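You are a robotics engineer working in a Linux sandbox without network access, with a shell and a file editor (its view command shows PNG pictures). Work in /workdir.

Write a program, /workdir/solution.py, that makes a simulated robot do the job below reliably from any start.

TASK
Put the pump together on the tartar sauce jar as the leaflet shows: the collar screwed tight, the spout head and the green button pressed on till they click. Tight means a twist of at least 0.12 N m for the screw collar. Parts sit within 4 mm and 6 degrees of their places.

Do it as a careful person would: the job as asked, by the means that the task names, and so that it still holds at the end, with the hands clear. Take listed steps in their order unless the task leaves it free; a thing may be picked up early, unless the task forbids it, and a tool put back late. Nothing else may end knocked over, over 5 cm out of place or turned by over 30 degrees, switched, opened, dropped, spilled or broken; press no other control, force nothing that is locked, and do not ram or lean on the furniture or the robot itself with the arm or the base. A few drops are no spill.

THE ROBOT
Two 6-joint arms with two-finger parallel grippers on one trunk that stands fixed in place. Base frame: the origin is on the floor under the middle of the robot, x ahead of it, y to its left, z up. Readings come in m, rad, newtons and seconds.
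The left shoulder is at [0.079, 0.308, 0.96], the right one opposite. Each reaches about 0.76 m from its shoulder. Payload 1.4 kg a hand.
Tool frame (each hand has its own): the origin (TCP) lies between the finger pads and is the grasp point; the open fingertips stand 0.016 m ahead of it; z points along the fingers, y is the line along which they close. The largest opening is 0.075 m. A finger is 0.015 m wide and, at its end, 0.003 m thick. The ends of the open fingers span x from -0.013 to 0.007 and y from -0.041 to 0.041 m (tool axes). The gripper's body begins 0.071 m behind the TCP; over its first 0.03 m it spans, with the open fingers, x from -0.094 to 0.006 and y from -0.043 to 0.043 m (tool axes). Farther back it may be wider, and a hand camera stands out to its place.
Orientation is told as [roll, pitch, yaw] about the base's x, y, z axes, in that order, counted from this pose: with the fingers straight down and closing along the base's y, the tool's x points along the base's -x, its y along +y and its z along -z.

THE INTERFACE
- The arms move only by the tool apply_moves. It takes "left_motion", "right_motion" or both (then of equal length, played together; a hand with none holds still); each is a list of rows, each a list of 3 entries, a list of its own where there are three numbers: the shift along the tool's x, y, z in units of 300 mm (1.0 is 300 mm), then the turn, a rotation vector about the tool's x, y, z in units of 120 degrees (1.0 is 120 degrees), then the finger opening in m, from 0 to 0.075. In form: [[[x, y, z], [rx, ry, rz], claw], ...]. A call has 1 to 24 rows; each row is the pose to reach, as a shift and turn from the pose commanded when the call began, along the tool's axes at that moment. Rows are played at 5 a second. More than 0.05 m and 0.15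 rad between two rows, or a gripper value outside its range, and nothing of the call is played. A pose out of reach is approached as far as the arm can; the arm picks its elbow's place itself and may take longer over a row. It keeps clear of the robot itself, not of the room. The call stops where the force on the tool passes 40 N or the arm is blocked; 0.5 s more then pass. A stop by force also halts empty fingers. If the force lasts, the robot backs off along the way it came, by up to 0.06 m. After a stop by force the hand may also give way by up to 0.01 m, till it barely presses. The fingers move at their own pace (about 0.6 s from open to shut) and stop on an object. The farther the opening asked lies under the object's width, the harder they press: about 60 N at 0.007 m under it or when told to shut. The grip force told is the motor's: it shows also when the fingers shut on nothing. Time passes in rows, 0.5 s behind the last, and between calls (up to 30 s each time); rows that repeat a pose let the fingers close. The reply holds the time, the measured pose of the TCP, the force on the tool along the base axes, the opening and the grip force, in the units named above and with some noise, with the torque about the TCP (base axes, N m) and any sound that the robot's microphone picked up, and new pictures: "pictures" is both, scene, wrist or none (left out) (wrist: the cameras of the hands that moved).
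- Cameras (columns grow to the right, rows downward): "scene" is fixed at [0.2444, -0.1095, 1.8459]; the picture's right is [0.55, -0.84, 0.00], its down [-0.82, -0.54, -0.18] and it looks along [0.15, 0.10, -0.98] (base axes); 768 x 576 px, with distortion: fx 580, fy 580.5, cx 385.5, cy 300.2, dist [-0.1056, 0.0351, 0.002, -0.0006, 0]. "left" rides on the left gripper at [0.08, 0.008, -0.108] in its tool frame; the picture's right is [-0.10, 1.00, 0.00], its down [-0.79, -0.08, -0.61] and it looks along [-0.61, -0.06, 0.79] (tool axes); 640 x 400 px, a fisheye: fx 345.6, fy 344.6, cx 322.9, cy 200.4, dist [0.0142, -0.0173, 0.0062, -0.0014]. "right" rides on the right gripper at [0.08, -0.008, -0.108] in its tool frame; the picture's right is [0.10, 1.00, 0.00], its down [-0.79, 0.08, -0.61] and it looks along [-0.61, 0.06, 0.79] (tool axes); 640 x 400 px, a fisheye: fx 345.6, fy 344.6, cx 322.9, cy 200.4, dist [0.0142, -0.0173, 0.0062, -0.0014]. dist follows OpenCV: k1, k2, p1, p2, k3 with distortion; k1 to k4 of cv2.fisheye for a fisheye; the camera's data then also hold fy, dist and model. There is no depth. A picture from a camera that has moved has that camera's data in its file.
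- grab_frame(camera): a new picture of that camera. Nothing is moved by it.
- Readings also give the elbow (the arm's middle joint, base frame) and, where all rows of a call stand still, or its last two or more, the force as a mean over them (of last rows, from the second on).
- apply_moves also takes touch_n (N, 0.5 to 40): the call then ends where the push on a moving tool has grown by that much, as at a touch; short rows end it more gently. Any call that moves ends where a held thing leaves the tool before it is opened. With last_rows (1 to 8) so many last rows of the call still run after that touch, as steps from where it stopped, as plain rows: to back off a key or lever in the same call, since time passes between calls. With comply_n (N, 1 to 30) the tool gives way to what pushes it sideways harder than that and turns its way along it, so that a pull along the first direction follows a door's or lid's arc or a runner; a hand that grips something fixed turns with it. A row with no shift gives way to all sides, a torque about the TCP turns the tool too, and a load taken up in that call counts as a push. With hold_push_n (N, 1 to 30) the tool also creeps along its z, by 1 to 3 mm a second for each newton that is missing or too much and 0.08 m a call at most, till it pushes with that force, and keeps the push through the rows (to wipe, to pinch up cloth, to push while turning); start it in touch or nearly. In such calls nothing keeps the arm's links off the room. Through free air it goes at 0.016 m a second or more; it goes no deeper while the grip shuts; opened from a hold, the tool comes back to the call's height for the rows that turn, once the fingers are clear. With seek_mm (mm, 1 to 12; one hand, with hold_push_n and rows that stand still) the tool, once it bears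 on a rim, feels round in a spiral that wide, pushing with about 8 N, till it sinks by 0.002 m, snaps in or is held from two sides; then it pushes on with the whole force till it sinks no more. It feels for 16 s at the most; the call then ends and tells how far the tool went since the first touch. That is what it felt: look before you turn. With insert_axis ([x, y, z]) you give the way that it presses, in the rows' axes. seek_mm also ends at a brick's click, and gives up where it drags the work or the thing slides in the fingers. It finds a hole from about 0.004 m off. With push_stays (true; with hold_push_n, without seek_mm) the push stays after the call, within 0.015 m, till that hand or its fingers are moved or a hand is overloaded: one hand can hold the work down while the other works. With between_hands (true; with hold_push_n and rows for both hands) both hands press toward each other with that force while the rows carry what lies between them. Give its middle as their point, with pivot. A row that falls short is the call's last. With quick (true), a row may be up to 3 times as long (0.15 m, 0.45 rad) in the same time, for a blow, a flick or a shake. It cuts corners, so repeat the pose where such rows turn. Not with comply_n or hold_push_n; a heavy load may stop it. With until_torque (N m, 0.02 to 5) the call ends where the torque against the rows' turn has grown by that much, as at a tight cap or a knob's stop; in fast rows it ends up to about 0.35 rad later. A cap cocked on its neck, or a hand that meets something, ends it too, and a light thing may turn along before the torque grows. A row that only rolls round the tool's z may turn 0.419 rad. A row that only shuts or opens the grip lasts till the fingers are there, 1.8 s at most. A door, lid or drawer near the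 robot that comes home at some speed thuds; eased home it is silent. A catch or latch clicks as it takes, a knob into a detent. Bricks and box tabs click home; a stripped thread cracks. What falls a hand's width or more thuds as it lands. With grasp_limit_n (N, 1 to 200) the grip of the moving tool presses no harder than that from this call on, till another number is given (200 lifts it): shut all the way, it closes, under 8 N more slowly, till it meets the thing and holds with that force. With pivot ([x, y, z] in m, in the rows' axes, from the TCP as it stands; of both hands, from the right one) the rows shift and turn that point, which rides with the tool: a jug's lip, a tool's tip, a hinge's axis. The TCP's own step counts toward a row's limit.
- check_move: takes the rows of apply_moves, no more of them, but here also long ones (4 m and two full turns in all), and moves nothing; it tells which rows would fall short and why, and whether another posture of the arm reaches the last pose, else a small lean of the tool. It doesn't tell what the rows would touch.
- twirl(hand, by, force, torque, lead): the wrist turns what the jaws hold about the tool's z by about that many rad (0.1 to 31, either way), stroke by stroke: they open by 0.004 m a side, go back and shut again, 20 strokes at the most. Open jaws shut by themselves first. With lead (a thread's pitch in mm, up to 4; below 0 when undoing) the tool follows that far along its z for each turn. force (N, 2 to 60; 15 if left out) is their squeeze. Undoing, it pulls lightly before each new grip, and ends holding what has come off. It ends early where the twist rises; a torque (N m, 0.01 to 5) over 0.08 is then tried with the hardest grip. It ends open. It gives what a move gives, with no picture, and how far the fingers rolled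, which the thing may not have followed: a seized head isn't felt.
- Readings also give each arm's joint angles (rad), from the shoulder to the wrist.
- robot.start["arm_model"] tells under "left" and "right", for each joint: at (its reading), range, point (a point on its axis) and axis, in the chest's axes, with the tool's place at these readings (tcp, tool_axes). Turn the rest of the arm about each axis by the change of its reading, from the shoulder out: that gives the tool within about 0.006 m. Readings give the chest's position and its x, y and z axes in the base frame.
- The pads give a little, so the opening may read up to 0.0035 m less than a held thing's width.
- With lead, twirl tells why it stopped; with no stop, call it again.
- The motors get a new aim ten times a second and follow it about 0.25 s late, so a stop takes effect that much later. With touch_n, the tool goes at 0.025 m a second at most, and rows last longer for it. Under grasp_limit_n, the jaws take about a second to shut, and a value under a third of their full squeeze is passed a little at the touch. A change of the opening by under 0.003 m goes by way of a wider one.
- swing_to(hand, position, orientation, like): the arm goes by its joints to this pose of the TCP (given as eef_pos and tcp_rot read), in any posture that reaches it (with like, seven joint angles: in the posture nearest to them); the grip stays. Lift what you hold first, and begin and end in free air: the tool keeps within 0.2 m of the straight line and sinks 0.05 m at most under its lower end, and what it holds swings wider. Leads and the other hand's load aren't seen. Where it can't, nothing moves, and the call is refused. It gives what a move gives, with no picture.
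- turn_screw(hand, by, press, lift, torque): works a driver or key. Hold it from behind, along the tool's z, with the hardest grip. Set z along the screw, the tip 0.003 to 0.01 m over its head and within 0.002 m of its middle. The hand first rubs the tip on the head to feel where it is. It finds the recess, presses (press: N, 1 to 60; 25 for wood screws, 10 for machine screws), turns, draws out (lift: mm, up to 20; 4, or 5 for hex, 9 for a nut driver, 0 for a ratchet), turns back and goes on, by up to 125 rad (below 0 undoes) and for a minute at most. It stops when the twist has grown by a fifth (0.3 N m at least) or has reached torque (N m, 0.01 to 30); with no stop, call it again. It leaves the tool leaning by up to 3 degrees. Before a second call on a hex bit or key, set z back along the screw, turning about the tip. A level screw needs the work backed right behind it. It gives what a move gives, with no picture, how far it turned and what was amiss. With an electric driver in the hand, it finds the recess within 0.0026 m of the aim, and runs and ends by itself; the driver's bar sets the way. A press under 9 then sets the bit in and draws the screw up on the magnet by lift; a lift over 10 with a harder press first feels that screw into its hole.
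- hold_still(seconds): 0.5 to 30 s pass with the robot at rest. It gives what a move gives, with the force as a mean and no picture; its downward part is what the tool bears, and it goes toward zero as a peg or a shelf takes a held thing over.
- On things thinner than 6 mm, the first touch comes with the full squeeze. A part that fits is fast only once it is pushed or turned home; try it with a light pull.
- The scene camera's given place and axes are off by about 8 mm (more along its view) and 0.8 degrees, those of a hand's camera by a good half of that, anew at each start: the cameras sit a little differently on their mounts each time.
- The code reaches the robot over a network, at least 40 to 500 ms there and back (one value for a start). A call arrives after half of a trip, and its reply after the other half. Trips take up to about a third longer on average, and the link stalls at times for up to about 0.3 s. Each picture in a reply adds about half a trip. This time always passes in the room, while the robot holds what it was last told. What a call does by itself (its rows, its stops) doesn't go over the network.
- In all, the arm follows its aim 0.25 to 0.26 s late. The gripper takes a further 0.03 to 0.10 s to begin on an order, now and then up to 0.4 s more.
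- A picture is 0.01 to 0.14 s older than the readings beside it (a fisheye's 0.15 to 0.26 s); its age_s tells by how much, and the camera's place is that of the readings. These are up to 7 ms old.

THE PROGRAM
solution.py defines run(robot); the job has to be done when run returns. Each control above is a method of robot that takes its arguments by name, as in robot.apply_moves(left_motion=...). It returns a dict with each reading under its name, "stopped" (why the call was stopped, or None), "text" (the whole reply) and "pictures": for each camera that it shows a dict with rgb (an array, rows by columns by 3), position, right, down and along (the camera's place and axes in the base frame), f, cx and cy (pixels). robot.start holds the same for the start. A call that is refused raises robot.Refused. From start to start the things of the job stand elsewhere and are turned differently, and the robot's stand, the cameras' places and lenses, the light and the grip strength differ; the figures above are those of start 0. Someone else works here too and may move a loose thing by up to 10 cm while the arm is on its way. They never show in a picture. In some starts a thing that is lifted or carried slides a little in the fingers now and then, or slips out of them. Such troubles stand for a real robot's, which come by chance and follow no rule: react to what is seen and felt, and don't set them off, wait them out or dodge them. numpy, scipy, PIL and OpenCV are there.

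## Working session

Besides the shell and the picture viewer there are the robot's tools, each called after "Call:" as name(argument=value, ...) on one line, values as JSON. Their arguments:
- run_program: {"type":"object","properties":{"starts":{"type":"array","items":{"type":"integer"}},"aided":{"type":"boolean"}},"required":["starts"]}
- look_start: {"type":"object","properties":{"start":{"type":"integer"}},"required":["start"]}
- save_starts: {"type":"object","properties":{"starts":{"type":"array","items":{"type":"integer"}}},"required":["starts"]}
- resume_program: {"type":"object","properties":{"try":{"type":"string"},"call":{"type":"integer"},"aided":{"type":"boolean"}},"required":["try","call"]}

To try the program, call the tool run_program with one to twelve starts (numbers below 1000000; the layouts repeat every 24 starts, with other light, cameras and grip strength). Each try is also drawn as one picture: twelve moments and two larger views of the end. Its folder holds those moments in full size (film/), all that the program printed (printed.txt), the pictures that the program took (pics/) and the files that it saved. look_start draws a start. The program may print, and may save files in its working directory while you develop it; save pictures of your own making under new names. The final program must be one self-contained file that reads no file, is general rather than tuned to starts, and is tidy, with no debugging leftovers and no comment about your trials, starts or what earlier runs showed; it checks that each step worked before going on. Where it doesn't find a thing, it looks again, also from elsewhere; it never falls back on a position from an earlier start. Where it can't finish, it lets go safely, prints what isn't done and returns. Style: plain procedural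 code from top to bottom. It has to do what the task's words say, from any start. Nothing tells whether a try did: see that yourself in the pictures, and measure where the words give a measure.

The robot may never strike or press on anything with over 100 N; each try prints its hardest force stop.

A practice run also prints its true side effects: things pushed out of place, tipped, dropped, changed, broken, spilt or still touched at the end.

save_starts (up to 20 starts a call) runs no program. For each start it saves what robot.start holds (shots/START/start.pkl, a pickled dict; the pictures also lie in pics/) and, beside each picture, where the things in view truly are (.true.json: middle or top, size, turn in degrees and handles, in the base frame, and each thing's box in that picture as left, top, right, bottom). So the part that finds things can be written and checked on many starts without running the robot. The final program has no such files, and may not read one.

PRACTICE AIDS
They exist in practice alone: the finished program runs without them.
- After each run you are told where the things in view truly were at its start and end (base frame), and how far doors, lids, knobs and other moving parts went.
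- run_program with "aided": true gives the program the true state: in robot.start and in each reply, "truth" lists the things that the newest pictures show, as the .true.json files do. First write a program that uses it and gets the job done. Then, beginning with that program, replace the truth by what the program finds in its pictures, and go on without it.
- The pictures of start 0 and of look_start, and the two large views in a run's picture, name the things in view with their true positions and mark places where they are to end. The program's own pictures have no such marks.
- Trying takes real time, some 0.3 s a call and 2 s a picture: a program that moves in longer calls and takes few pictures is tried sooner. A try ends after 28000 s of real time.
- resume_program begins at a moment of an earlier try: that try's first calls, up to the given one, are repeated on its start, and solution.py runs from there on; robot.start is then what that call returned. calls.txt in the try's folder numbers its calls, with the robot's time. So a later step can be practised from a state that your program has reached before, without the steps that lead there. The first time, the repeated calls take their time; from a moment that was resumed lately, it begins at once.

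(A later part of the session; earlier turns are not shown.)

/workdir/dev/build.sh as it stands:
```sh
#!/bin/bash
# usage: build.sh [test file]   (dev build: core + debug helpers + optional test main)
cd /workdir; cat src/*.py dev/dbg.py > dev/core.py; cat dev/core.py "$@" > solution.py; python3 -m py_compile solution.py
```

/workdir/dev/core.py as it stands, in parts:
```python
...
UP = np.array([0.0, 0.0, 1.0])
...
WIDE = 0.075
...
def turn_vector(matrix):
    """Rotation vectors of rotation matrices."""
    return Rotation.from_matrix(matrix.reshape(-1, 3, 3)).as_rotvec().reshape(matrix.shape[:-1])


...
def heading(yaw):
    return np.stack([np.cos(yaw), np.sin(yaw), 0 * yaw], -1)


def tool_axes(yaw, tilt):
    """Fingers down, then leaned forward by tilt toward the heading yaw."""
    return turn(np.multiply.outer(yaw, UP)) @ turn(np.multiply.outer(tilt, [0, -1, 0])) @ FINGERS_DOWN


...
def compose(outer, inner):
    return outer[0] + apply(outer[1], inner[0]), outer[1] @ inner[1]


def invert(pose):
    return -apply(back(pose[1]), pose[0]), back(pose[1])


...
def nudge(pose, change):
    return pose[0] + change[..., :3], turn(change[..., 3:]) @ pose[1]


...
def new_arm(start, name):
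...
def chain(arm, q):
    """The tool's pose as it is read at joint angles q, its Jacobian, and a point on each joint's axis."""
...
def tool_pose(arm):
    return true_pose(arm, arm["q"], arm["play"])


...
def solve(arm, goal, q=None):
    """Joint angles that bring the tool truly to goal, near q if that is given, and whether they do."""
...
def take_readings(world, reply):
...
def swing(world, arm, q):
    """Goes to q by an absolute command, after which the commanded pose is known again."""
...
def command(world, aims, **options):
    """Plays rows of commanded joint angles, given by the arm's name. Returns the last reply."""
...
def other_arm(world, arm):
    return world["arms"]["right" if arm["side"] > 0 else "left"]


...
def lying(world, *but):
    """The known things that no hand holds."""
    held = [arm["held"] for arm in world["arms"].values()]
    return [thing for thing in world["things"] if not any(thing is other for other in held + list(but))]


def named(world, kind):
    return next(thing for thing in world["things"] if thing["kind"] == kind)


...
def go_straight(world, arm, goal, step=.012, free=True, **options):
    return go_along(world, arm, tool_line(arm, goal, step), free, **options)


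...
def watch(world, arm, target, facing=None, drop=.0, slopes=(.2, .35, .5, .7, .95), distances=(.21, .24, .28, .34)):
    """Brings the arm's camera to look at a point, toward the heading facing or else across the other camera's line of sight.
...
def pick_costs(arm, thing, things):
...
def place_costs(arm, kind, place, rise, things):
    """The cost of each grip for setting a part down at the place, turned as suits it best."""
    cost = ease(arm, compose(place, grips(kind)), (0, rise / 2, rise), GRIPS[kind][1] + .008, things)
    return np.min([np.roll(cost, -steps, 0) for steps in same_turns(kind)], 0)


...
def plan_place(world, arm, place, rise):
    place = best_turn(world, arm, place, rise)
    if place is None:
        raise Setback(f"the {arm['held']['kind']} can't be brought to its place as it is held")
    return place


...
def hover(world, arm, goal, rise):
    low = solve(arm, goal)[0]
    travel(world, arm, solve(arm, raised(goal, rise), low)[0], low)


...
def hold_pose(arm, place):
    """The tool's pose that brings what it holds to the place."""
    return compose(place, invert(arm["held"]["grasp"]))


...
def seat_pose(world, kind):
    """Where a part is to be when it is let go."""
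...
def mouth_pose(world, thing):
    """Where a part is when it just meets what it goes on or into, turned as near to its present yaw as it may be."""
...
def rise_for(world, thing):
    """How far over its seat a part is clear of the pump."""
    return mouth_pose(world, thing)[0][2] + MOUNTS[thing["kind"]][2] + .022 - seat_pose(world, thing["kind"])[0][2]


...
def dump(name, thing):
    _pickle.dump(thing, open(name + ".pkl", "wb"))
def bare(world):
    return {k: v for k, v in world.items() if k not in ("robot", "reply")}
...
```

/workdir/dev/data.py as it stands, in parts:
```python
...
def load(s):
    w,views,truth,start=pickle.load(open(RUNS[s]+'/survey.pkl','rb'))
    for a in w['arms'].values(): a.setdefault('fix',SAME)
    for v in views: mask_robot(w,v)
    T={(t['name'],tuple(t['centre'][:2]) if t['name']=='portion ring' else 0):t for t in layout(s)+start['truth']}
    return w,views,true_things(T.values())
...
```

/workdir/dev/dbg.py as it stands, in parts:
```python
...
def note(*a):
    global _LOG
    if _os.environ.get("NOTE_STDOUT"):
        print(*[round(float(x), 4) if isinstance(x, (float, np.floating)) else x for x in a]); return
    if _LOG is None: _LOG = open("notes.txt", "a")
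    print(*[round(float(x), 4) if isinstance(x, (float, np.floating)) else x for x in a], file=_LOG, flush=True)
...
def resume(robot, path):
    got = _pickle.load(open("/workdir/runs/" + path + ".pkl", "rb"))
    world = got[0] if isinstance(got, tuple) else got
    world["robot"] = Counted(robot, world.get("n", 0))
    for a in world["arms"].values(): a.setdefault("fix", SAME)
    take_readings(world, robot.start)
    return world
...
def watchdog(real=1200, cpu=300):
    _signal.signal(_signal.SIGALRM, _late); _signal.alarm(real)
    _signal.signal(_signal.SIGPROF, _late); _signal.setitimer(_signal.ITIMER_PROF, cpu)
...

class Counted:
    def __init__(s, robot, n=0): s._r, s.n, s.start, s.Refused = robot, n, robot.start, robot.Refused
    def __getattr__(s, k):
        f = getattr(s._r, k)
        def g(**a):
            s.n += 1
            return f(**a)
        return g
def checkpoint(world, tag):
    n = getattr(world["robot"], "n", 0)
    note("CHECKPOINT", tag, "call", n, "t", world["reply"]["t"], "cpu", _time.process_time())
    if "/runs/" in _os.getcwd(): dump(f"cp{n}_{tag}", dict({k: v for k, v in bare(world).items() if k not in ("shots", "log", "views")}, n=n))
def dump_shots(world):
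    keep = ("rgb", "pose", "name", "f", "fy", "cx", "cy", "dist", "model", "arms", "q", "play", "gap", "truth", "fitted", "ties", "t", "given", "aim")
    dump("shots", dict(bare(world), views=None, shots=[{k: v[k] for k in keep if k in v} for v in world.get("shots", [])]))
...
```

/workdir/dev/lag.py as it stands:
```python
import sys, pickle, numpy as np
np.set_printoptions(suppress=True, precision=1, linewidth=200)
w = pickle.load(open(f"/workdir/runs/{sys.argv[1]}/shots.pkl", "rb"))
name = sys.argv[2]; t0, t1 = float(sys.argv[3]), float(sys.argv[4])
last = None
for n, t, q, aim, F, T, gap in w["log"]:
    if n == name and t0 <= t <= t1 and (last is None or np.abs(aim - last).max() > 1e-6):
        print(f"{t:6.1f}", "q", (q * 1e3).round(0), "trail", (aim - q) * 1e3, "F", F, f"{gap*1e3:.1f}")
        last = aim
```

```bash
cd /workdir; python3 - <<'E'
import re
s = open("dev/dbg.py").read()
s = s.replace('''            s.n += 1
            return f(**a)''', '''            s.n += 1
            if s.n > CALL_LIMIT[0]: raise TimeoutError("too many calls")
            r = f(**a)
            if "/runs/" in _os.getcwd():
                known = ("left_", "right_", "chest ", "t:", "truth")
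                extra = [l for l in r.get("text", "").split("\\n") if l.strip() and not l.startswith(known)]
                with open("texts.txt", "a") as out: print(s.n, k, r.get("t"), {x: y for x, y in a.items() if "motion" not in x and k != "swing_to"}, [len(y) for x, y in a.items() if "motion" in x], " | ".join(extra)[:400], file=out)
            return r''')
s = s.replace("class Counted:", "CALL_LIMIT = [480]\nclass Counted:")
open("dev/dbg.py", "w").write(s)
E
cat > dev/t_e4.py <<'E'
def state(world, arm, tag):
    note(tag, "t", world["reply"]["t"], "q", arm["q"] * 1e3, "trail", (arm["aim"] - arm["q"]) * 1e3, "z", tool_pose(arm)[0][2] * 1e3, "F", arm["force"])
def wiggle(world, arm, tag, j=1):
    for step in (-.09, .07, -.07, .07):
        command(world, {arm["name"]: list(np.linspace(arm["aim"], arm["aim"] + np.eye(6)[j] * step, 6)[1:])}); state(world, arm, tag + str(step))
def run(robot):
    watchdog(900, 300)
    world = resume(robot, "016_start5/cp19_lid_taken")
    arm = world["arms"]["left"]; thing = arm["held"]; watcher = other_arm(world, arm)
    kind, rise = thing["kind"], rise_for(world, thing)
    hover(world, arm, hold_pose(arm, plan_place(world, arm, seat_pose(world, kind), rise)), rise)
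    state(world, arm, "hover")
    wiggle(world, arm, "A")
    watch(world, watcher, mouth_pose(world, thing)[0] + UP * .005, drop=rise + .01)
    wiggle(world, arm, "B")
    go_straight(world, arm, hold_pose(arm, nudge(mouth_pose(world, thing), np.array([.006, 0, .004, 0, 0, 0]))), .008); state(world, arm, "over")
    for k in range(8):
        command(world, {arm["name"]: [arm["aim"] + np.eye(6)[1] * .006] * 2}); state(world, arm, "small")
    r = command(world, {arm["name"]: list(np.linspace(arm["aim"], arm["aim"] + np.eye(6)[1] * .04, 6)[1:])}); state(world, arm, "push")
    note(r["text"])
    r = command(world, {arm["name"]: [arm["aim"]] * 5}); state(world, arm, "wait")
    command(world, {arm["name"]: list(np.linspace(arm["aim"], arm["aim"] - np.eye(6)[1] * .12, 6)[1:])}); state(world, arm, "up")
    wiggle(world, arm, "C")
    for k in range(12):
        command(world, {arm["name"]: [arm["aim"] - np.eye(6)[1] * .005] * 2}); state(world, arm, "smallup")
    wiggle(world, arm, "D")
E
dev/build.sh dev/t_e4.py
```

```text
(no output)
```

Call:
resume_program(try="016_start5", call=19)

```text
start 5: the program ran to its end; ended at 137 s after 42 calls; force stops 0; side effects: pump lid is still touched; picture: runs/017_start5/film.png
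truly, at the start (base frame, m): steel sauce jar middle [0.442, 0.081, 0.802], turned -79.0 degrees; square jar lid middle [0.565, 0.32, 0.765], turned -87.0 degrees; pump barrel middle [0.347, 0.409, 0.807], turned -162.0 degrees; valve ball middle [0.51, 0.434, 0.755], turned 131.0 degrees; pump spring middle [0.619, 0.13, 0.775], turned -9.0 degrees; pump plunger middle [0.575, -0.06, 0.801], turned -90.0 degrees; portion ring middle [0.634, -0.024, 0.752], turned -34.0 degrees; portion ring middle [0.335, 0.052, 0.745], turned -71.0 degrees; screw collar middle [0.644, -0.088, 0.761], turned 75.0 degrees; spout head middle [0.49, -0.141, 0.766], turned -90.0 degrees; push button middle [0.441, -0.242, 0.754], turned -145.0 degrees; grey pump board middle [0.545, 0.359, 0.755], turned -97.0 degrees; grey spout board middle [0.495, -0.125, 0.75], turned -90.0 degrees
truly, at the end (base frame, m): steel sauce jar middle [0.442, 0.081, 0.802], turned -79.0 degrees; square jar lid middle [0.447, 0.079, 0.967], turned -80.0 degrees; pump barrel middle [0.347, 0.409, 0.807], turned -162.0 degrees; valve ball middle [0.51, 0.434, 0.755], turned 131.0 degrees; pump spring middle [0.619, 0.13, 0.775], turned -9.0 degrees; pump plunger middle [0.575, -0.06, 0.801], turned -90.0 degrees; portion ring middle [0.634, -0.024, 0.752], turned -34.0 degrees; portion ring middle [0.335, 0.052, 0.745], turned -71.0 degrees; screw collar middle [0.644, -0.088, 0.761], turned 75.0 degrees; spout head middle [0.49, -0.141, 0.766], turned -90.0 degrees; push button middle [0.441, -0.242, 0.754], turned -145.0 degrees; grey spout board middle [0.495, -0.125, 0.75], turned -90.0 degrees; grey pump board middle [0.545, 0.359, 0.755], turned -97.0 degrees; sauce pump leaflet middle [0.836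, 0.137, 0.873], turned -91.0 degrees
```

```bash
cd /workdir; cut -c1-200 runs/017_start5/notes.txt; cut -c1-300 runs/017_start5/texts.txt | sed -n 15,28p
```

```text
travel left 5 spare 0.002 ends [34.88 21.91] rows 14
hover t 80.6 q [ 523.87  695.22 1155.08 1262.1  1833.25 1264.66] trail [-1.18 11.59 -4.45 -5.13  9.11 11.94] z 909.366 F [-0.8  0.1 -0.9]
A-0.09 t 82.2 q [ 523.14  658.68 1157.47 1258.56 1833.95 1268.06] trail [ -0.45 -41.86  -6.83  -1.59   8.42   8.54] z 923.8446 F [ 2.3 -1.1 -2.9]
A0.07 t 83.8 q [ 522.64  674.39 1158.89 1257.99 1834.88 1266.99] trail [ 0.05 12.43 -8.25 -1.02  7.48  9.61] z 917.2423 F [-2.1  0.9 -2.3]
A-0.07 t 85.4 q [ 522.99  650.   1159.52 1257.84 1834.86 1267.96] trail [ -0.3  -33.18  -8.88  -0.87   7.51   8.64] z 927.0054 F [ 1.6 -1.1 -2.1]
A0.07 t 87.0 q [ 523.75  677.31 1156.43 1259.8  1835.54 1268.66] trail [-1.07  9.51 -5.8  -2.83  6.83  7.94] z 916.6209 F [-1.8  0.9 -0.7]
watch right 1.8 0.35 0.28 3.3832
travel right 0 spare 0.01 ends [35. 35.] rows 20
B-0.09 t 93.7 q [ 522.44  630.66 1160.97 1257.14 1834.52 1269.31] trail [  0.24 -33.84 -10.34  -0.16   7.85   7.29] z 934.8615 F [ 0.8 -1.5 -3. ]
B0.07 t 95.3 q [ 522.99  650.   1159.12 1258.24 1834.86 1267.96] trail [-0.3  16.82 -8.49 -1.26  7.51  8.64] z 927.5447 F [-1.8  0.6 -1.6]
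B-0.07 t 96.9 q [ 523.55  626.68 1161.59 1256.84 1833.43 1269.41] trail [ -0.86 -29.86 -10.95   0.13   8.93   7.18] z 936.3922 F [ 3.2 -2.3 -1.6]
B0.07 t 98.5 q [ 521.99  661.6  1156.59 1259.75 1833.88 1268.74] trail [ 0.7   5.21 -5.96 -2.77  8.49  7.86] z 923.2103 F [-2.7  0.9 -1.6]
over t 100.1 q [ 516.42  717.68 1174.41 1216.25 1827.89 1262.01] trail [ -9.05  12.86   0.77  -9.41  -6.91 -12.91] z 895.0275 F [-0.1 -0.6 -0.2]
small t 101.1 q [ 515.82  725.71 1173.71 1215.75 1828.04 1261.14] trail [ -8.46  10.83   1.47  -8.91  -7.06 -12.04] z 891.7702 F [-0.4 -0.4 -0.1]
small t 102.1 q [ 516.23  728.71 1173.85 1214.7  1828.66 1262.07] trail [ -8.87  13.83   1.33  -7.86  -7.68 -12.97] z 890.457 F [-1.4  0.7 -0.2]
small t 103.1 q [ 516.23  728.71 1173.85 1214.7  1828.66 1262.07] trail [ -8.87  19.83   1.33  -7.86  -7.68 -12.97] z 890.4586 F [-2.1  1.3  0.6]
small t 104.1 q [ 516.12  729.11 1173.17 1214.95 1828.65 1261.96] trail [ -8.76  25.43   2.01  -8.11  -7.68 -12.86] z 890.4637 F [-2.1 -0.2  0.6]
small t 105.1 q [ 516.01  729.51 1172.49 1215.2  1828.65 1261.84] trail [ -8.65  31.03   2.69  -8.36  -7.67 -12.75] z 890.4681 F [-3.5  0.9  1.5]
small t 106.1 q [ 516.01  729.55 1172.82 1214.83 1828.65 1261.84] trail [ -8.65  36.99   2.36  -7.99  -7.67 -12.75] z 890.366 F [-2.2  0.6  1.6]
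small t 107.1 q [ 515.68  727.75 1175.82 1211.57 1828.03 1261.  ] trail [ -8.32  44.79  -0.64  -4.73  -7.06 -11.9 ] z 890.3583 F [-1.6  0.2  2.1]
small t 108.1 q [ 514.94  728.5  1174.56 1212.78 1826.14 1261.31] trail [ -7.57  50.04   0.62  -5.94  -5.16 -12.22] z 890.3607 F [-0.8 -0.8  1.6]
push t 109.1 q [ 514.83  728.9  1173.88 1213.03 1826.14 1261.2 ] trail [ -7.46  89.64   1.3   -6.19  -5.16 -12.1 ] z 890.366 F [-0.5 -0.5  1.6]
t: 109.1
left_eef_pos: [0.4436, 0.0847, 0.888]
left_tcp_rot: [0.054, -0.251, 0.743]
left_force: [-0.5, -0.5, 1.6]
left_ft_torque: [-0.09, -0.19, 0.0]
left_gripper_width: 0.0421
left_gripper_force: 28.3
left_joint angles: [0.515, 0.728, 0.0, 1.176, 1.211, 1.827, 1.262]
left_elbow: [0.2284, 0.203, 1.1573]
left hand out of reach, approached as far as the arm can: row 2 (row 2: the arm would meet the other arm; short by 0.006 m and 0.017 rad)
right_eef_pos: [0.4663, -0.0371, 0.9455]
right_tcp_rot: [-0.016, -0.761, 1.801]
right_force: [-3.3, -0.7, -0.7]
right_ft_torque: [-0.05, 0.02, -0.04]
right_gripper_width: 0.0748
right_gripper_force: 0.1
right_joint angles: [0.407, 0.723, 0.0, 1.045, 1.19, 0.829, -1.318]
right_elbow: [0.2394, -0.2263, 1.1599]
left joints allow a turn about the tool's z of: [0.0, -0.698]
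chest position: [-0.0, -0.0, 0.96]
chest axes: [[1.0, 0.0, 0.0], [0.0, 1.0, 0.0], [0.0, 0.0, 1.0]]
wait t 110.7 q [ 514.72  729.34 1173.53 1212.91 1826.13 1261.09] trail [ -7.35  89.2    1.65  -6.07  -5.16 -11.99] z 890.2686 F [-0.4 -0.3  1.5]
up t 112.3 q [ 513.88  660.1  1179.12 1208.55 1821.49 1259.04] trail [-6.52 38.44 -3.95 -1.7  -0.51 -9.94] z 918.5947 F [ 4.4 -3.4 -1.6]
C-0.09 t 113.9 q [ 513.13  575.63 1183.3  1209.25 1819.91 1259.59] trail [ -5.77  32.91  -8.12  -2.41   1.07 -10.5 ] z 953.9159 F [ 1.4 -1.1 -2.7]
C0.07 t 115.5 q [ 513.38  594.06 1182.19 1212.43 1820.51 1258.62] trail [-6.02 84.48 -7.01 -5.59  0.47 -9.52] z 946.1463 F [-1.1  0.4 -1.5]
C-0.07 t 117.1 q [ 512.71  574.44 1183.37 1212.23 1820.45 1259.65] trail [ -5.35  34.1   -8.19  -5.39   0.53 -10.56] z 954.2904 F [ 1.8 -2.1 -2.2]
C0.07 t 118.7 q [ 513.61  600.46 1185.41 1212.82 1821.41 1259.53] trail [ -6.25  78.08 -10.23  -5.98  -0.44 -10.43] z 942.468 F [-2.5  1.8 -2.2]
smallup t 119.7 q [ 513.29  600.61 1185.17 1212.83 1821.37 1259.21] trail [ -5.93  72.93  -9.99  -5.98  -0.39 -10.11] z 942.4682 F [-1.4  1.5 -2.2]
smallup t 120.7 q [ 513.29  600.61 1185.17 1212.83 1821.37 1259.21] trail [ -5.93  67.93  -9.99  -5.98  -0.39 -10.11] z 942.4682 F [-3.4  0.7 -3.3]
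smallup t 121.7 q [ 512.93  599.46 1186.65 1211.65 1820.89 1255.77] trail [ -5.56  64.08 -11.47  -4.81   0.09  -6.67] z 942.5717 F [ 0.3 -0.8 -1.5]
smallup t 122.7 q [ 513.24  599.32 1186.47 1212.05 1820.93 1256.09] trail [ -5.88  59.22 -11.29  -5.21   0.04  -7.  ] z 942.6708 F [-0.6 -0.6 -0.9]
smallup t 123.7 q [ 513.04  599.08 1186.45 1212.25 1820.9  1255.89] trail [ -5.68  54.46 -11.27  -5.41   0.07  -6.79] z 942.7704 F [ 1.8 -1.2 -1.5]
smallup t 124.7 q [ 512.93  599.49 1185.4  1212.86 1820.89 1255.77] trail [ -5.56  49.05 -10.23  -6.02   0.09  -6.67] z 942.8694 F [ 0.5 -0.6 -2.2]
smallup t 125.7 q [ 512.29  596.84 1189.39 1209.4  1820.17 1254.64] trail [ -4.93  46.7  -14.22  -2.56   0.8   -5.54] z 942.9942 F [ 1.4 -1.4 -2.5]
smallup t 126.7 q [ 511.95  598.04 1187.09 1210.42 1820.12 1254.29] trail [ -4.59  40.5  -11.91  -3.57   0.85  -5.19] z 943.0894 F [ 1.5 -0.5 -2.7]
smallup t 127.7 q [ 511.8   598.   1186.34 1211.67 1820.39 1256.18] trail [ -4.44  35.54 -11.16  -4.83   0.58  -7.08] z 943.2853 F [ 1.6 -1.7 -1.8]
smallup t 128.7 q [ 511.86  596.78 1186.46 1210.82 1819.78 1255.76] trail [ -4.5   31.76 -11.29  -3.98   1.19  -6.66] z 943.8016 F [ 2.1 -2.  -2. ]
smallup t 129.7 q [ 513.25  594.5  1187.05 1211.26 1821.58 1256.64] trail [ -5.89  29.04 -11.87  -4.42  -0.6   -7.54] z 944.6136 F [ 0.  -0.8 -2.9]
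smallup t 130.7 q [ 511.41  578.04 1187.32 1210.61 1819.65 1255.27] trail [ -4.04  40.5  -12.14  -3.76   1.32  -6.17] z 951.6424 F [ 2.9 -2.4 -2.1]
D-0.09 t 132.3 q [ 511.96  479.51 1195.95 1204.51 1819.19 1255.37] trail [ -4.6   49.03 -20.77   2.34   1.79  -6.28] z 991.8213 F [ 3.3 -2.  -1.8]
D0.07 t 133.9 q [ 512.1   518.32 1190.5  1209.32 1820.   1255.07] trail [ -4.74  80.22 -15.32  -2.48   0.98  -5.97] z 976.4882 F [-0.5  1.7 -2.3]
D-0.07 t 135.5 q [ 510.43  489.35 1192.75 1206.45 1819.21 1254.53] trail [ -3.07  39.19 -17.57   0.39   1.76  -5.43] z 988.434 F [ 2.1 -0.9 -1.9]
D0.07 t 137.1 q [ 511.07  510.98 1191.64 1208.51 1820.15 1254.91] trail [ -3.7   87.56 -16.46  -1.66   0.83  -5.81] z 979.3473 F [-0.6  0.9 -1.3]
34 apply_moves 104.1 {} [2] left joints allow a turn about the tool's z of: [0.0, -0.698]
35 apply_moves 105.1 {} [2] left hand out of reach, approached as far as the arm can: row 2 (row 2: the arm would meet the other arm; short by 0.003 m and 0.0 rad) | left joints allow a turn about the tool's z of: [0.0, -0.698]
36 apply_moves 106.1 {} [2] left joints allow a turn about the tool's z of: [0.0, -0.698]
37 apply_moves 107.1 {} [2] left joints allow a turn about the tool's z of: [0.0, -0.698]
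38 apply_moves 108.1 {} [2] left joints allow a turn about the tool's z of: [0.0, -0.698]
39 apply_moves 109.1 {} [5] left hand out of reach, approached as far as the arm can: row 2 (row 2: the arm would meet the other arm; short by 0.006 m and 0.017 rad) | left joints allow a turn about the tool's z of: [0.0, -0.698]
40 apply_moves 110.7 {} [5] left joints allow a turn about the tool's z of: [0.0, -0.698]
41 apply_moves 112.3 {} [5] left joints allow a turn about the tool's z of: [1.396, -0.698]
42 apply_moves 113.9 {} [5] left joints allow a turn about the tool's z of: [3.491, -0.698]
43 apply_moves 115.5 {} [5] left joints allow a turn about the tool's z of: [1.571, -0.698]
44 apply_moves 117.1 {} [5] left joints allow a turn about the tool's z of: [3.491, -0.698]
45 apply_moves 118.7 {} [5] left joints allow a turn about the tool's z of: [1.571, -0.698]
46 apply_moves 119.7 {} [2] left joints allow a turn about the tool's z of: [1.745, -0.698]
47 apply_moves 120.7 {} [2] left joints allow a turn about the tool's z of: [1.745, -0.698]
```

```bash
cd /workdir; cat > dev/t_e5.py <<'E'
import re
def rows_to(arm, poses):
    shift, axes = compose(invert(chain(arm, arm["aim"])[0]), poses)
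    return [[s, t, WIDE] for s, t in zip((shift / .3).tolist(), (turn_vector(axes) / np.radians(120)).tolist())]
def run(robot):
    watchdog(1500, 400)
    world = dict(robot=robot, arms={n: new_arm(robot.start, n) for n in ("left", "right")}, things=[])
    take_readings(world, robot.start)
    for arm in world["arms"].values():
        arm["errors"] = arm["errors"] * 0
        swing(world, arm, solve(arm, (np.array([.33, .36 * arm["side"], 1.0]), tool_axes(0., .3)))[0])
    rng = np.random.default_rng(0); out = []; t0 = _time.time()
    for n in range(4000):
        if len(out) >= 700 or _time.time() - t0 > 420: break
        worker = world["arms"]["left" if rng.random() < .6 else "right"]; watcher = other_arm(world, worker)
        p = np.array([rng.uniform(.38, .47), worker["side"] * rng.uniform(-.08, .13), rng.uniform(.86, 1.02)])
        A = p, tool_axes(-worker["side"] * .5 + rng.uniform(-1.6, 1.6), rng.uniform(0, .7))
        qa, ok = solve(worker, A)
        az, slope = worker["side"] * rng.uniform(-.2, 2.2), rng.uniform(.2, .7)
        line = heading(az) * np.cos(slope) - UP * np.sin(slope); axes = tool_axes(az, 1.15 - slope)
        target = p - UP * rng.uniform(0, .08)
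        B = [(target - line * far - axes @ watcher["camera"][0], axes) for far in (.36, .14)]
        qb = [solve(watcher, b) for b in B]
        if not (ok and qb[0][1] and qb[1][1]): continue
        home = {a["name"]: chain(a, a["aim"])[0] for a in (worker, watcher)}
        stack = lambda ps: (np.array([x[0] for x in ps]), np.array([x[1] for x in ps]))
        gap = float(rng.choice([.012, .03, .05]))
        wr = rows_to(worker, stack([home[worker["name"]], A, A]))
        for r in wr: r[2] = gap
        try:
            r = robot.check_move(**{worker["name"] + "_motion": wr, watcher["name"] + "_motion": rows_to(watcher, stack([B[0], B[0], B[1]]))})
        except robot.Refused as e:
            note("refused", e); continue
        out.append(dict(worker=worker["name"], A=A, B=B, qa=qa, qb=[q[0] for q in qb], gap=gap, text=r["text"]))
        if len(out) < 8: note(r)
    dump("probe", (bare(world), out))
E
dev/build.sh dev/t_e5.py; cat > dev/b4.py <<'E'
import sys, pickle, glob
sys.path.insert(0, "/workdir/dev")
import os; os.environ["NOTE_STDOUT"] = "1"
from core import *
for run in ("016_start10", "016_start26", "016_start13", "016_start4"):
    world = pickle.load(open(glob.glob(f"/workdir/runs/{run}/cp*_barrel_done.pkl")[0], "rb"))
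    thing = named(world, "ball"); arms = list(world["arms"].values()); things = lying(world, thing)
    print(run, thing["pose"][0], seat_pose(world, "ball")[0], rise_for(world, thing), named(world, "barrel")["pose"][0])
    print(" onward", [place_costs(arm, "ball", seat_pose(world, "ball"), rise_for(world, thing), things).min() for arm in arms], "picks", [pick_costs(arm, thing, things).min() for arm in arms])
E
timeout 200 python3 dev/b4.py; grep -A14 "FETCH barrel" runs/016_start13/notes.txt | head -1; grep -E "barrel" runs/016_start13/notes.txt | grep -vE "^find|truth" | cut -c1-200 | tail -22
```

```text
016_start10 [0.33 0.1  0.74] [0.47 0.1  0.91] 0.1033629936752064 [0.49 0.09 0.86]
 onward [np.float64(inf), np.float64(inf)] picks [np.float64(1.1300752536194185), np.float64(2.0125043888100054)]
016_start26 [0.56 0.14 0.74] [0.44 0.05 0.91] 0.08770671506587202 [0.46 0.04 0.84]
 onward [np.float64(inf), np.float64(inf)] picks [np.float64(0.704509866659144), np.float64(inf)]
016_start13 [ 0.45 -0.13  0.75] [0.44 0.04 0.91] 0.08874920680151155 [0.45 0.02 0.84]
 onward [np.float64(inf), np.float64(inf)] picks [np.float64(1.2205647259542862), np.float64(0.646053852642353)]
016_start4 [0.34 0.32 0.74] [0.42 0.13 0.91] 0.02235877381772078 [0.42 0.13 0.77]
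 onward [np.float64(0.0012873989567913457), np.float64(0.2375557529576164)] picks [np.float64(0.6462528059878778), np.float64(inf)]
FETCH barrel 0.5688 left shift inf
gripped barrel 0.0303 [ 0.13 -0.23 -0.54 -2.62 -4.72 -9.41] F [ 0.  -1.   3.7]
sight barrel left score 0.3985 111 moved [  0.8   -2.27  -1.27 -10.01  -2.7   -0.09] view [ 0.22 -1.32 -0.44  5.68 -3.38 -2.71] [('pump board', 0.3, 49), ('jar', 0.38, 185), ('lid', 0.44, 130), ('spri
set down barrel [-1.55  1.   -1.3   0.32  1.83 -0.14] [0.8 0.7 4.9]
grip barrel [0.57 1.31] [240.  30.]
FETCH barrel 0.5688 left shift inf
sight barrel left score 0.3797 87 moved [-0.83  2.64 -0.01 -1.23 -0.29 -0.  ] view [-0.3  -1.67 -1.21  0.78 -1.81  0.05] [('pump board', 0.39, 19), ('jar', 0.38, 85), ('lid', 0.19, 124), ('button', 0.
reached barrel [-0.07  0.83  0.23 -3.27 -4.    0.5 ] F [-0.3 -0.4  0.3]
gripped barrel 0.0297 [ 0.29  0.45 -0.59 -4.69 -5.61  3.92] F [-0.2  0.3  2.3]
CHECKPOINT barrel_taken call 88 t 221.2 cpu 71.7853
measure barrel 0.30/191 [-0.62 -1.62 -3.8   0.4  12.82  0.04] jar 0.12/80 [ 0.18 -0.21  0.31  0.17 -0.12  0.19] lid 0.46/137 [ 0.18  0.03 -0.22 -0.8  -1.15  0.92] left 0.00/0 [-0.4   0.12 -0.61  2.31 
line up barrel 0 [  4.77  -1.63 -13.2   -6.31 -39.92   0.3 ] height 18.8008
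measure barrel 0.32/193 [ 0.12 -0.98 -0.71  1.72  1.11 -0.19] jar 0.10/86 [-0.   -0.02  0.02  0.01 -0.01  0.  ] lid 0.40/137 [ 0.03 -0.05  0.01 -0.02 -0.05  0.06] left 0.00/0 [-0.1   0.32 -0.58  1.47 
line up barrel 1 [1.25 2.52 0.09 9.25 1.53 0.01] height 4.7694
measure barrel 0.34/194 [-0.57 -0.15 -0.96 -4.29  1.76 -0.19] jar 0.13/101 [-0.04 -0.02  0.    0.02 -0.02 -0.06] lid 0.44/138 [ 0.04  0.02  0.01 -0.04 -0.    0.1 ] left 0.00/0 [ 0.12 -0.6  -2.36  1.13
line up barrel 2 [1.13 0.84 0.08 9.58 1.28 0.  ] height 4.7055
dipped barrel [ -2.78   0.85 -12.6    8.1   23.03   4.04] F [-1.1  1.  -0.4]
CHECKPOINT barrel_entered call 101 t 243.3 cpu 76.1278
lowered barrel [ 17.2  -24.64  67.04 -99.36 -90.79  -8.12] F [-5.9  6.  21.9]
touched barrel [  17.95  -25.52   68.81 -108.07 -105.23   -2.87] F [-1.9  2.7 14.7]
measure barrel 0.17/185 [-0.6   0.16  1.33 -7.89 19.79  0.09] jar 0.22/93 [-0.83  0.24  0.13  0.22 -0.27  0.82] lid 0.38/106 [ 0.91 -0.41 -0.2  -0.85  0.21 -1.96] left 0.00/0 [ 0.2   0.02 -0.13  0.31 
SEAT barrel 0.1669 [  16.43  -24.95   70.14 -116.11  -85.27    2.38] height 102.1372
CHECKPOINT barrel_done call 106 t 255.4 cpu 78.1689
```

```bash
cd /workdir; for s in 10 26; do echo == $s; sed -n '/FETCH lid/,/barrel_done/p' runs/016_start$s/notes.txt | grep -vE "^find|nudge|  look|^travel" | sed -e "s/, ('plunger.*//" -e "s/('jar', \[[^)]*), //" | cut -c1-210 | tail -42; done
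```

```text
== 10
watch right 1.4 0.2 0.24 2.556
measure lid 0.46/273 [ 0.44  0.22  0.6  10.04 -1.26 -3.09] jar 0.44/130 [ 0.01  0.1  -0.03  0.11  0.27  3.23] left 0.00/0 [-0.18 -0.22 -0.11  0.51 -0.04 -1.72] right 0.00/0 [  2.38   1.91   3.07 -13.07 -13.12  
   truth [('lid', [0.44, 0.095, 0.894], [0.874, 0.914], 2, -84.0), ('barrel', [0.321, 0.463, 0.807], [0.74, 0.874], 0, -127.0)
line up lid 0 [  8.14  -3.38  -6.77 -31.86 -43.84   8.32] height 12.3612
  settled 3 [ 0.13 -0.33  1.17 -2.89  8.54 -3.62]
measure lid 0.43/272 [-0.03  0.25  0.2  -2.63 -2.12  6.92] jar 0.43/117 [ 0.01  0.05 -0.   -0.01 -0.01  0.23] left 0.00/0 [ 0.   -0.27 -0.01 -0.16  0.15 -0.4 ] right 0.00/0 [-0.61  0.05  0.52 -1.97  0.85 -3.86]
   truth [('lid', [0.447, 0.092, 0.886], [0.866, 0.906], 2, -84.0), ('barrel', [0.321, 0.463, 0.807], [0.74, 0.874], 0, -127.0)
line up lid 1 [  0.1   -0.47   0.07   0.84  12.42 -10.32] height 4.7175
dipped lid [-0.71  0.3  -7.33  3.46 -1.7   9.8 ] F [-4.1  2.3  2.9]
CHECKPOINT lid_entered call 31 t 106.3 cpu 60.8299
measure lid 0.46/257 [ 0.83  0.84  1.48 -7.15  4.81 -9.48] jar 0.40/55 [ 0.01 -0.07 -0.21  0.08 -0.1  -0.73] left 0.00/0 [-0.25 -0.27  0.72 -0.2  -0.22 -0.01] right 0.00/0 [-0.84  0.21  1.24 -7.31 -0.96 -1.5 ]
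   truth [('lid', [0.446, 0.093, 0.875], [0.858, 0.893], 0, -84.0), ('barrel', [0.321, 0.463, 0.807], [0.74, 0.874], 0, -127.0)
SEAT lid 0.4589 [ 0.11  1.14  1.27 -3.67  3.13  1.04] height 118.7708
CHECKPOINT lid_done call 34 t 111.7 cpu 62.0598
grip barrel [0.39  inf] [75. 23.]
FETCH barrel 0.3885 left shift inf
sight barrel left score 0.4237 95 moved [ 0.6  -1.52  0.01  1.08  1.69 -0.  ] view [-0.11  0.25 -0.3  -0.3  -0.35  0.27] []
   truth [('barrel', [0.321, 0.463, 0.807], [0.74, 0.874], 0, -127.0)]
  settled 1 [-0.3  -0.99  0.75  5.38 11.12  6.71]
reached barrel [  0.17   1.04   0.25  -5.38 -11.12  -6.71] F [ 0.1 -0.4  1. ]
gripped barrel 0.0297 [ -0.14   0.61   0.05  -7.76 -10.67 -10.17] F [-0.2 -0.6  1.4]
CHECKPOINT barrel_taken call 41 t 129.4 cpu 63.3805
watch right 1.4 0.2 0.24 2.3766
measure barrel 0.35/201 [  2.9    4.    -0.68  20.59 -23.06  -0.75] jar 0.25/37 [-0.23 -0.45 -0.16  0.21 -0.03  0.23] lid 0.42/180 [-0.02  0.19  0.17  1.07  0.2  -0.53] left 0.00/0 [-0.01 -0.28  0.08 -0.77 -0.2
   truth [('lid', [0.446, 0.093, 0.875], [0.858, 0.893], 0, -84.0), ('barrel', [0.442, 0.095, 0.979], [0.911, 1.047], 2, 153.0)
line up barrel 0 [  1.96  -4.18 -13.42 -43.59   7.72   0.13] height 18.9862
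  settled 2 [-0.43  0.97 -0.22 -1.1   7.11  1.03]
measure barrel 0.35/202 [-1.01 -1.36 -0.24 -1.66  5.78 -0.11] jar 0.25/37 [ 0.03 -0.04 -0.01  0.01  0.01  0.02] lid 0.43/176 [-0.02  0.17  0.01  0.06  0.02  0.02] left 0.00/0 [-0.02 -0.37 -0.   -1.46 -0.07 -0.7
   truth [('lid', [0.446, 0.093, 0.875], [0.858, 0.893], 0, -84.0), ('barrel', [0.444, 0.091, 0.966], [0.899, 1.033], 1, 152.0)
line up barrel 1 [ 0.69  2.32 -0.07  0.88  1.26 -0.05] height 5.636
  settled 3 [ -0.4   -0.32  -0.59 -12.48   8.51  47.11]
measure barrel 0.34/198 [-0.35  0.3   0.19  1.61  4.09  0.04] jar 0.25/37 [ 0.03 -0.03 -0.01  0.01  0.01 -0.  ] lid 0.41/176 [-0.04  0.09 -0.    0.07  0.04  0.15] left 0.00/0 [ 0.01 -0.31  0.16 -1.07 -0.42 -0.6
   truth [('lid', [0.446, 0.093, 0.875], [0.858, 0.893], 0, -84.0), ('barrel', [0.445, 0.093, 0.967], [0.9, 1.035], 1, 150.0)
line up barrel 2 [ -0.09  -0.53  -0.67 -13.36   4.4   -0.04] height 6.2399
dipped barrel [ -1.57   0.96 -14.2   25.21  27.19  -1.11] F [-2.3  1.2 -1.2]
CHECKPOINT barrel_entered call 54 t 161.5 cpu 66.9398
lowered barrel [  43.47  -10.61   78.32  -57.53 -179.87   -4.33] F [-9.5  3.4 26. ]
touched barrel [  46.74  -12.26   86.98  -73.48 -211.54   -3.73] F [-5.5  2.8 17.1]
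measure barrel 0.10/181 [ 0.36  0.06 -1.51 22.17 41.67  0.04] jar 0.30/40 [-0.78  0.39 -0.09 -0.04 -0.2  -1.22] lid 0.43/132 [ 0.77 -0.61  0.27  0.51 -0.28  0.38] left 0.00/0 [-0.08  0.12 -0.34  0.51  0.76  0.1
   truth [('lid', [0.449, 0.091, 0.875], [0.858, 0.893], 0, -84.0), ('barrel', [0.449, 0.091, 0.842], [0.775, 0.909], 0, 160.0)
SEAT barrel 0.1019 [  46.33  -11.59   85.47  -52.24 -169.56    5.18] height 117.4667
CHECKPOINT barrel_done call 59 t 173.8 cpu 68.3975
== 26
watch right 1.8 0.35 0.28 3.3459
measure lid 0.49/262 [ 0.31  1.54  0.71 -8.92 -8.21 -2.75] jar 0.45/122 [ 0.72 -0.6   0.    0.07  0.41  3.03] left 0.00/0 [-0.26  0.   -0.08  1.36 -0.13 -0.37] right 0.00/0 [-0.47  0.28  0.7  -9.57 -0.32 -2.21]
   truth [('lid', [0.444, 0.068, 0.896], [0.878, 0.914], 0, -175.0), ('barrel', [0.488, 0.477, 0.807], [0.74, 0.874], 0, 25.0)
line up lid 0 [  3.57  -4.89  -8.23  -5.68 -15.32   7.33] height 13.7406
  settled 2 [ 0.05 -0.14  1.85  1.21 -0.55 -6.74]
measure lid 0.52/261 [-0.49 -0.45 -0.71 -2.5   2.38 -6.25] jar 0.45/93 [ 0.03 -0.04  0.01 -0.    0.03  0.22] left 0.00/0 [-0.12  0.14 -0.16  0.67 -0.05 -0.09] right 0.00/0 [ 0.13  0.43  0.61 -2.29 -0.46 -0.77]
   truth [('lid', [0.446, 0.063, 0.884], [0.865, 0.903], 1, -175.0), ('barrel', [0.488, 0.477, 0.807], [0.74, 0.874], 0, 25.0)
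line up lid 1 [ 1.13  0.05  1.73  5.58 -1.87  1.26] height 1.7816
  settled 5 [  0.01  -0.75  -0.71   2.02   8.56 -12.91]
measure lid 0.52/261 [ 0.05  0.07 -0.11 -1.69 -0.29 -0.01] jar 0.46/111 [-0.05  0.05  0.   -0.02  0.01  0.22] left 0.00/0 [ 0.22 -0.19 -0.07  0.   -0.78 -0.54] right 0.00/0 [-0.04 -0.11  0.32 -2.43  0.8  -1.6 ]
   truth [('lid', [0.447, 0.063, 0.887], [0.867, 0.906], 2, -174.0), ('barrel', [0.488, 0.477, 0.807], [0.74, 0.874], 0, 25.0)
line up lid 2 [ -0.    -0.51   0.02   3.69   7.3  -12.25] height 4.9179
dipped lid [-0.69 -0.74 -7.42 -1.36 -0.92 11.68] F [-0.7  0.6  0.3]
CHECKPOINT lid_entered call 54 t 179.3 cpu 68.9343
measure lid 0.52/276 [ 0.34  1.01 -0.07 -0.77  1.43  4.13] jar 0.49/62 [-0.02 -0.2   0.04 -0.11  0.03  0.61] left 0.00/0 [-0.09 -0.2  -0.15  0.11  0.44 -0.33] right 0.00/0 [-0.32 -0.28 -0.16 -0.57 -3.62  1.26]
   truth [('lid', [0.447, 0.063, 0.875], [0.858, 0.893], 0, -173.0), ('barrel', [0.488, 0.477, 0.807], [0.74, 0.874], 0, 25.0)
SEAT lid 0.5229 [-0.19 -0.47 -0.15 -2.12  0.51 15.2 ] height 117.3509
CHECKPOINT lid_done call 57 t 185.3 cpu 70.2592
grip barrel [0.56  inf] [60. 30.]
FETCH barrel 0.5571 left shift inf
sight barrel left score 0.3571 95 moved [-0.12 -0.24  0.02  0.93 -0.46  0.  ] view [ 0.25 -0.12 -0.2  -2.14 -0.34  0.49] [('pump board', 0.42, 41)]
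   truth [('barrel', [0.488, 0.477, 0.807], [0.74, 0.874], 0, 25.0)]
  settled 1 [ 1.34 -0.37  0.5  -0.1   4.81 -0.42]
reached barrel [-1.38  0.37  0.48  0.1  -4.81  0.42] F [-0.1  0.9  0.7]
gripped barrel 0.0303 [-0.92 -0.05  0.18 -1.83 -5.34  3.49] F [-0.2 -0.3  3.5]
CHECKPOINT barrel_taken call 64 t 204.3 cpu 71.5747
watch right 0.6 0.2 0.28 2.9924
measure barrel 0.36/201 [-0.25  0.02 -1.46  4.78  2.93  0.02] lid 0.44/160 [ 0.18  0.07  0.2   0.14 -0.05  0.87] jar 0.44/18 [-0.27 -0.06 -0.   -0.05 -0.09 -0.52] left 0.00/0 [ 0.08  0.07 -0.45  1.16  0.37  0.0
   truth [('lid', [0.447, 0.063, 0.875], [0.858, 0.893], 0, -173.0), ('barrel', [0.446, 0.064, 0.976], [0.908, 1.043], 1, -33.0)
line up barrel 0 [  1.35  -2.78  -9.78 -19.79 -17.41  -0.1 ] height 15.3565
  settled 4 [ 0.23  0.35 -0.06  1.37  7.96 10.07]
measure barrel 0.37/204 [ 0.39  1.11 -0.18  5.91 -1.13  0.26] lid 0.44/163 [-0.   -0.01  0.01 -0.01  0.01  0.15] jar 0.44/18 [ 0.01 -0.02 -0.    0.    0.   -0.02] left 0.00/0 [-0.09  0.13 -0.18  0.75  0.3  -0.1
   truth [('lid', [0.447, 0.063, 0.875], [0.858, 0.893], 0, -173.0), ('barrel', [0.446, 0.063, 0.966], [0.899, 1.034], 2, -33.0)
line up barrel 1 [-0.08 -0.83 -0.01 -4.2   9.    0.05] height 5.5878
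dipped barrel [ -2.1    1.82 -13.31  14.88  18.4   -3.67] F [-2.1  0.9 -0.4]
CHECKPOINT barrel_entered call 74 t 230.0 cpu 74.6887
lowered barrel [  15.91  -23.85   65.45 -114.12  -77.19    4.79] F [-6.4  6.7 23.1]
touched barrel [  17.73  -25.43   67.91 -127.56  -94.1    14.44] F [-2.2  4.1 12.7]
measure barrel 0.03/239 [ -0.44  -0.07   1.44  31.97 -29.67   0.01] lid 0.36/122 [ 0.92 -0.6   0.18  0.06  0.17 -4.  ] jar 0.37/24 [-0.63  0.48 -0.07 -0.12 -0.21  0.05] left 0.00/0 [-0.06  0.16 -0.16  0.53  0.5
   truth [('lid', [0.449, 0.062, 0.875], [0.858, 0.893], 0, -175.0), ('barrel', [0.449, 0.062, 0.842], [0.775, 0.909], 0, -24.0)
SEAT barrel 0.0254 [  16.37  -24.9    69.35  -95.13 -124.46   -0.45] height 101.3476
CHECKPOINT barrel_done call 79 t 243.2 cpu 76.0334
```

```bash
cd /workdir; python3 dev/lag.py 016_start10 left 125 160 | cut -c1-125;  python3 dev/lag.py 016_start13 left 236 256 | cut -c1-125; ls runs/016_start13/pics | tail -5; ls runs/016_start13/film
```

```text
 125.4 q [-534.   21. 2196.  570. 1806.  719.] trail [ 7.9 17.9  5.1 16.4 -4.8 -3.3] F [-0.2 -0.6  1.4] 29.7
 127.2 q [-539.  -10. 2154.  646. 1810.  721.] trail [ -2.3 -17.6 -12.    1.5  14.5  -4.8] F [ 1.1  0.3 -2.7] 29.6
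 129.4 q [-534.  -51. 2072.  775. 1811.  731.] trail [  2.  -15.3 -20.8  11.1 -11.2   6.1] F [ 0.2  0.7 -2.7] 29.6
 139.9 q [ 527.  493.  899. 1343. 1707.  386.] trail [ -4.7  23.6 -26.   13.2   8.5 -17.4] F [-3.6  2.3 -3.6] 29.6
 149.1 q [ 506.  453. 1006. 1254. 1662.  379.] trail [ -5.7 -28.4  13.9 -25.1 -12.9 -13.9] F [ 4.  -1.9  2.7] 29.6
 150.3 q [ 506.  464. 1027. 1240. 1659.  379.] trail [ -5.6  17.   -7.1 -10.7  -9.7 -14.1] F [-2.2  2.1 -0.3] 29.6
 151.5 q [ 506.  447. 1024. 1240. 1666.  379.] trail [ -6.1 -26.3  -3.2 -11.2   9.2 -13.8] F [ 2.  -1.9  0.2] 29.6
 154.9 q [ 506.  439. 1025. 1236. 1665.  358.] trail [ -6.  -18.3  -4.9  -7.3   9.5 -16.1] F [ 4.3 -2.3  3.2] 29.6
 156.1 q [ 506.  445. 1029. 1234. 1662.  334.] trail [ -6.3  21.3  -8.6  -5.5 -13.2 -16.5] F [-0.9  0.4 -1.8] 29.6
 157.3 q [ 507.  445. 1028. 1235. 1658.  330.] trail [ -7.1  20.7  -7.2  -6.2 -14.1 -12.8] F [-2.2  1.1 -1.5] 29.6
 236.5 q [ 528.  425. 1114. 1155. 1254. -696.] trail [  4.2  13.9  -2.9  -6.8 -20.2   7.2] F [-3.   2.2 -1.3] 29.7
 237.7 q [ 527.  422. 1115. 1154. 1244. -686.] trail [  5.1 -28.8  -4.4  -5.7 -10.   11.7] F [ 0.9 -1.2 -1.5] 29.7
 238.9 q [ 526.  417. 1112. 1157. 1252. -684.] trail [  5.7 -28.6  -0.8  -8.8  13.4   8.8] F [ 2.7 -1.1  0.4] 29.7
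 243.3 q [ 527.  460. 1110. 1158. 1257. -680.] trail [  4.8  13.8   1.2 -10.    8.6   5.6] F [-1.1  1.  -0.4] 29.7
 248.4 q [ 530.  323. 1512.  734. 1223. -671.] trail [  3.6 112.8  70.5 -43.2  50.3 -21.3] F [-5.9  6.  21.9] 29.9
 250.2 q [ 531.  302. 1542.  706. 1227. -664.] trail [  2.5  65.4  41.  -15.4  46.9 -28.1] F [-1.9  2.7 14.7] 29.9
 254.5 q [ 521.  302. 1366.  856. 1232. -668.] trail [ -3.3  21.6 -20.5  16.9 -14.2   6.3] F [-4.   2.3 -0.8] 45.6
125_right.png
132_left.json
132_left.png
132_right.json
132_right.png
00_0s.png
01_21s.png
02_71s.png
03_84s.png
04_104s.png
05_124s.png
06_146s.png
07_175s.png
08_214s.png
09_239s.png
10_281s.png
11_330s.png
```

```bash
cd /workdir; ls -l --time-style=full-iso runs/016_*/shots.pkl runs/016_*/cp12_survey.pkl | awk '{print $5, $7, $9}'
```

```text
1154436 02:52:08.882197969 runs/016_start10/cp12_survey.pkl
13531313 02:57:16.872094978 runs/016_start10/shots.pkl
782319 02:52:01.584433280 runs/016_start13/cp12_survey.pkl
17814042 02:59:51.464100306 runs/016_start13/shots.pkl
895312 02:52:03.505504057 runs/016_start26/cp12_survey.pkl
17135460 02:58:47.112098088 runs/016_start26/shots.pkl
835487 02:52:15.056084576 runs/016_start4/cp12_survey.pkl
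47171833 03:05:24.376111780 runs/016_start4/shots.pkl
862971 02:51:50.413609072 runs/016_start5/cp12_survey.pkl
269051588 03:46:13.952196203 runs/016_start5/shots.pkl
```

Call:
run_program(starts=[5], aided=true)

```text
start 5: the program ran to its end; ended at 79 s after 702 calls; force stops 0; side effects: none; picture: runs/018_start5/film.png
truly, at the start (base frame, m): steel sauce jar middle [0.442, 0.081, 0.802], turned -79.0 degrees; square jar lid middle [0.565, 0.32, 0.765], turned -87.0 degrees; pump barrel middle [0.347, 0.409, 0.807], turned -162.0 degrees; valve ball middle [0.51, 0.434, 0.755], turned 131.0 degrees; pump spring middle [0.619, 0.13, 0.775], turned -9.0 degrees; pump plunger middle [0.575, -0.06, 0.801], turned -90.0 degrees; portion ring middle [0.634, -0.024, 0.752], turned -34.0 degrees; portion ring middle [0.335, 0.052, 0.745], turned -71.0 degrees; screw collar middle [0.644, -0.088, 0.761], turned 75.0 degrees; spout head middle [0.49, -0.141, 0.766], turned -90.0 degrees; push button middle [0.441, -0.242, 0.754], turned -145.0 degrees; grey pump board middle [0.545, 0.359, 0.755], turned -97.0 degrees; grey spout board middle [0.495, -0.125, 0.75], turned -90.0 degrees
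truly, at the end (base frame, m): steel sauce jar middle [0.442, 0.081, 0.802], turned -79.0 degrees; square jar lid middle [0.565, 0.32, 0.765], turned -87.0 degrees; pump barrel middle [0.347, 0.409, 0.807], turned -162.0 degrees; valve ball middle [0.51, 0.434, 0.755], turned 131.0 degrees; pump spring middle [0.619, 0.13, 0.775], turned -9.0 degrees; pump plunger middle [0.575, -0.06, 0.801], turned -90.0 degrees; portion ring middle [0.634, -0.024, 0.752], turned -34.0 degrees; portion ring middle [0.335, 0.052, 0.745], turned -71.0 degrees; screw collar middle [0.644, -0.088, 0.761], turned 75.0 degrees; spout head middle [0.49, -0.141, 0.766], turned -90.0 degrees; push button middle [0.441, -0.242, 0.754], turned -145.0 degrees; grey pump board middle [0.545, 0.359, 0.755], turned -97.0 degrees; grey spout board middle [0.495, -0.125, 0.75], turned -90.0 degrees
```

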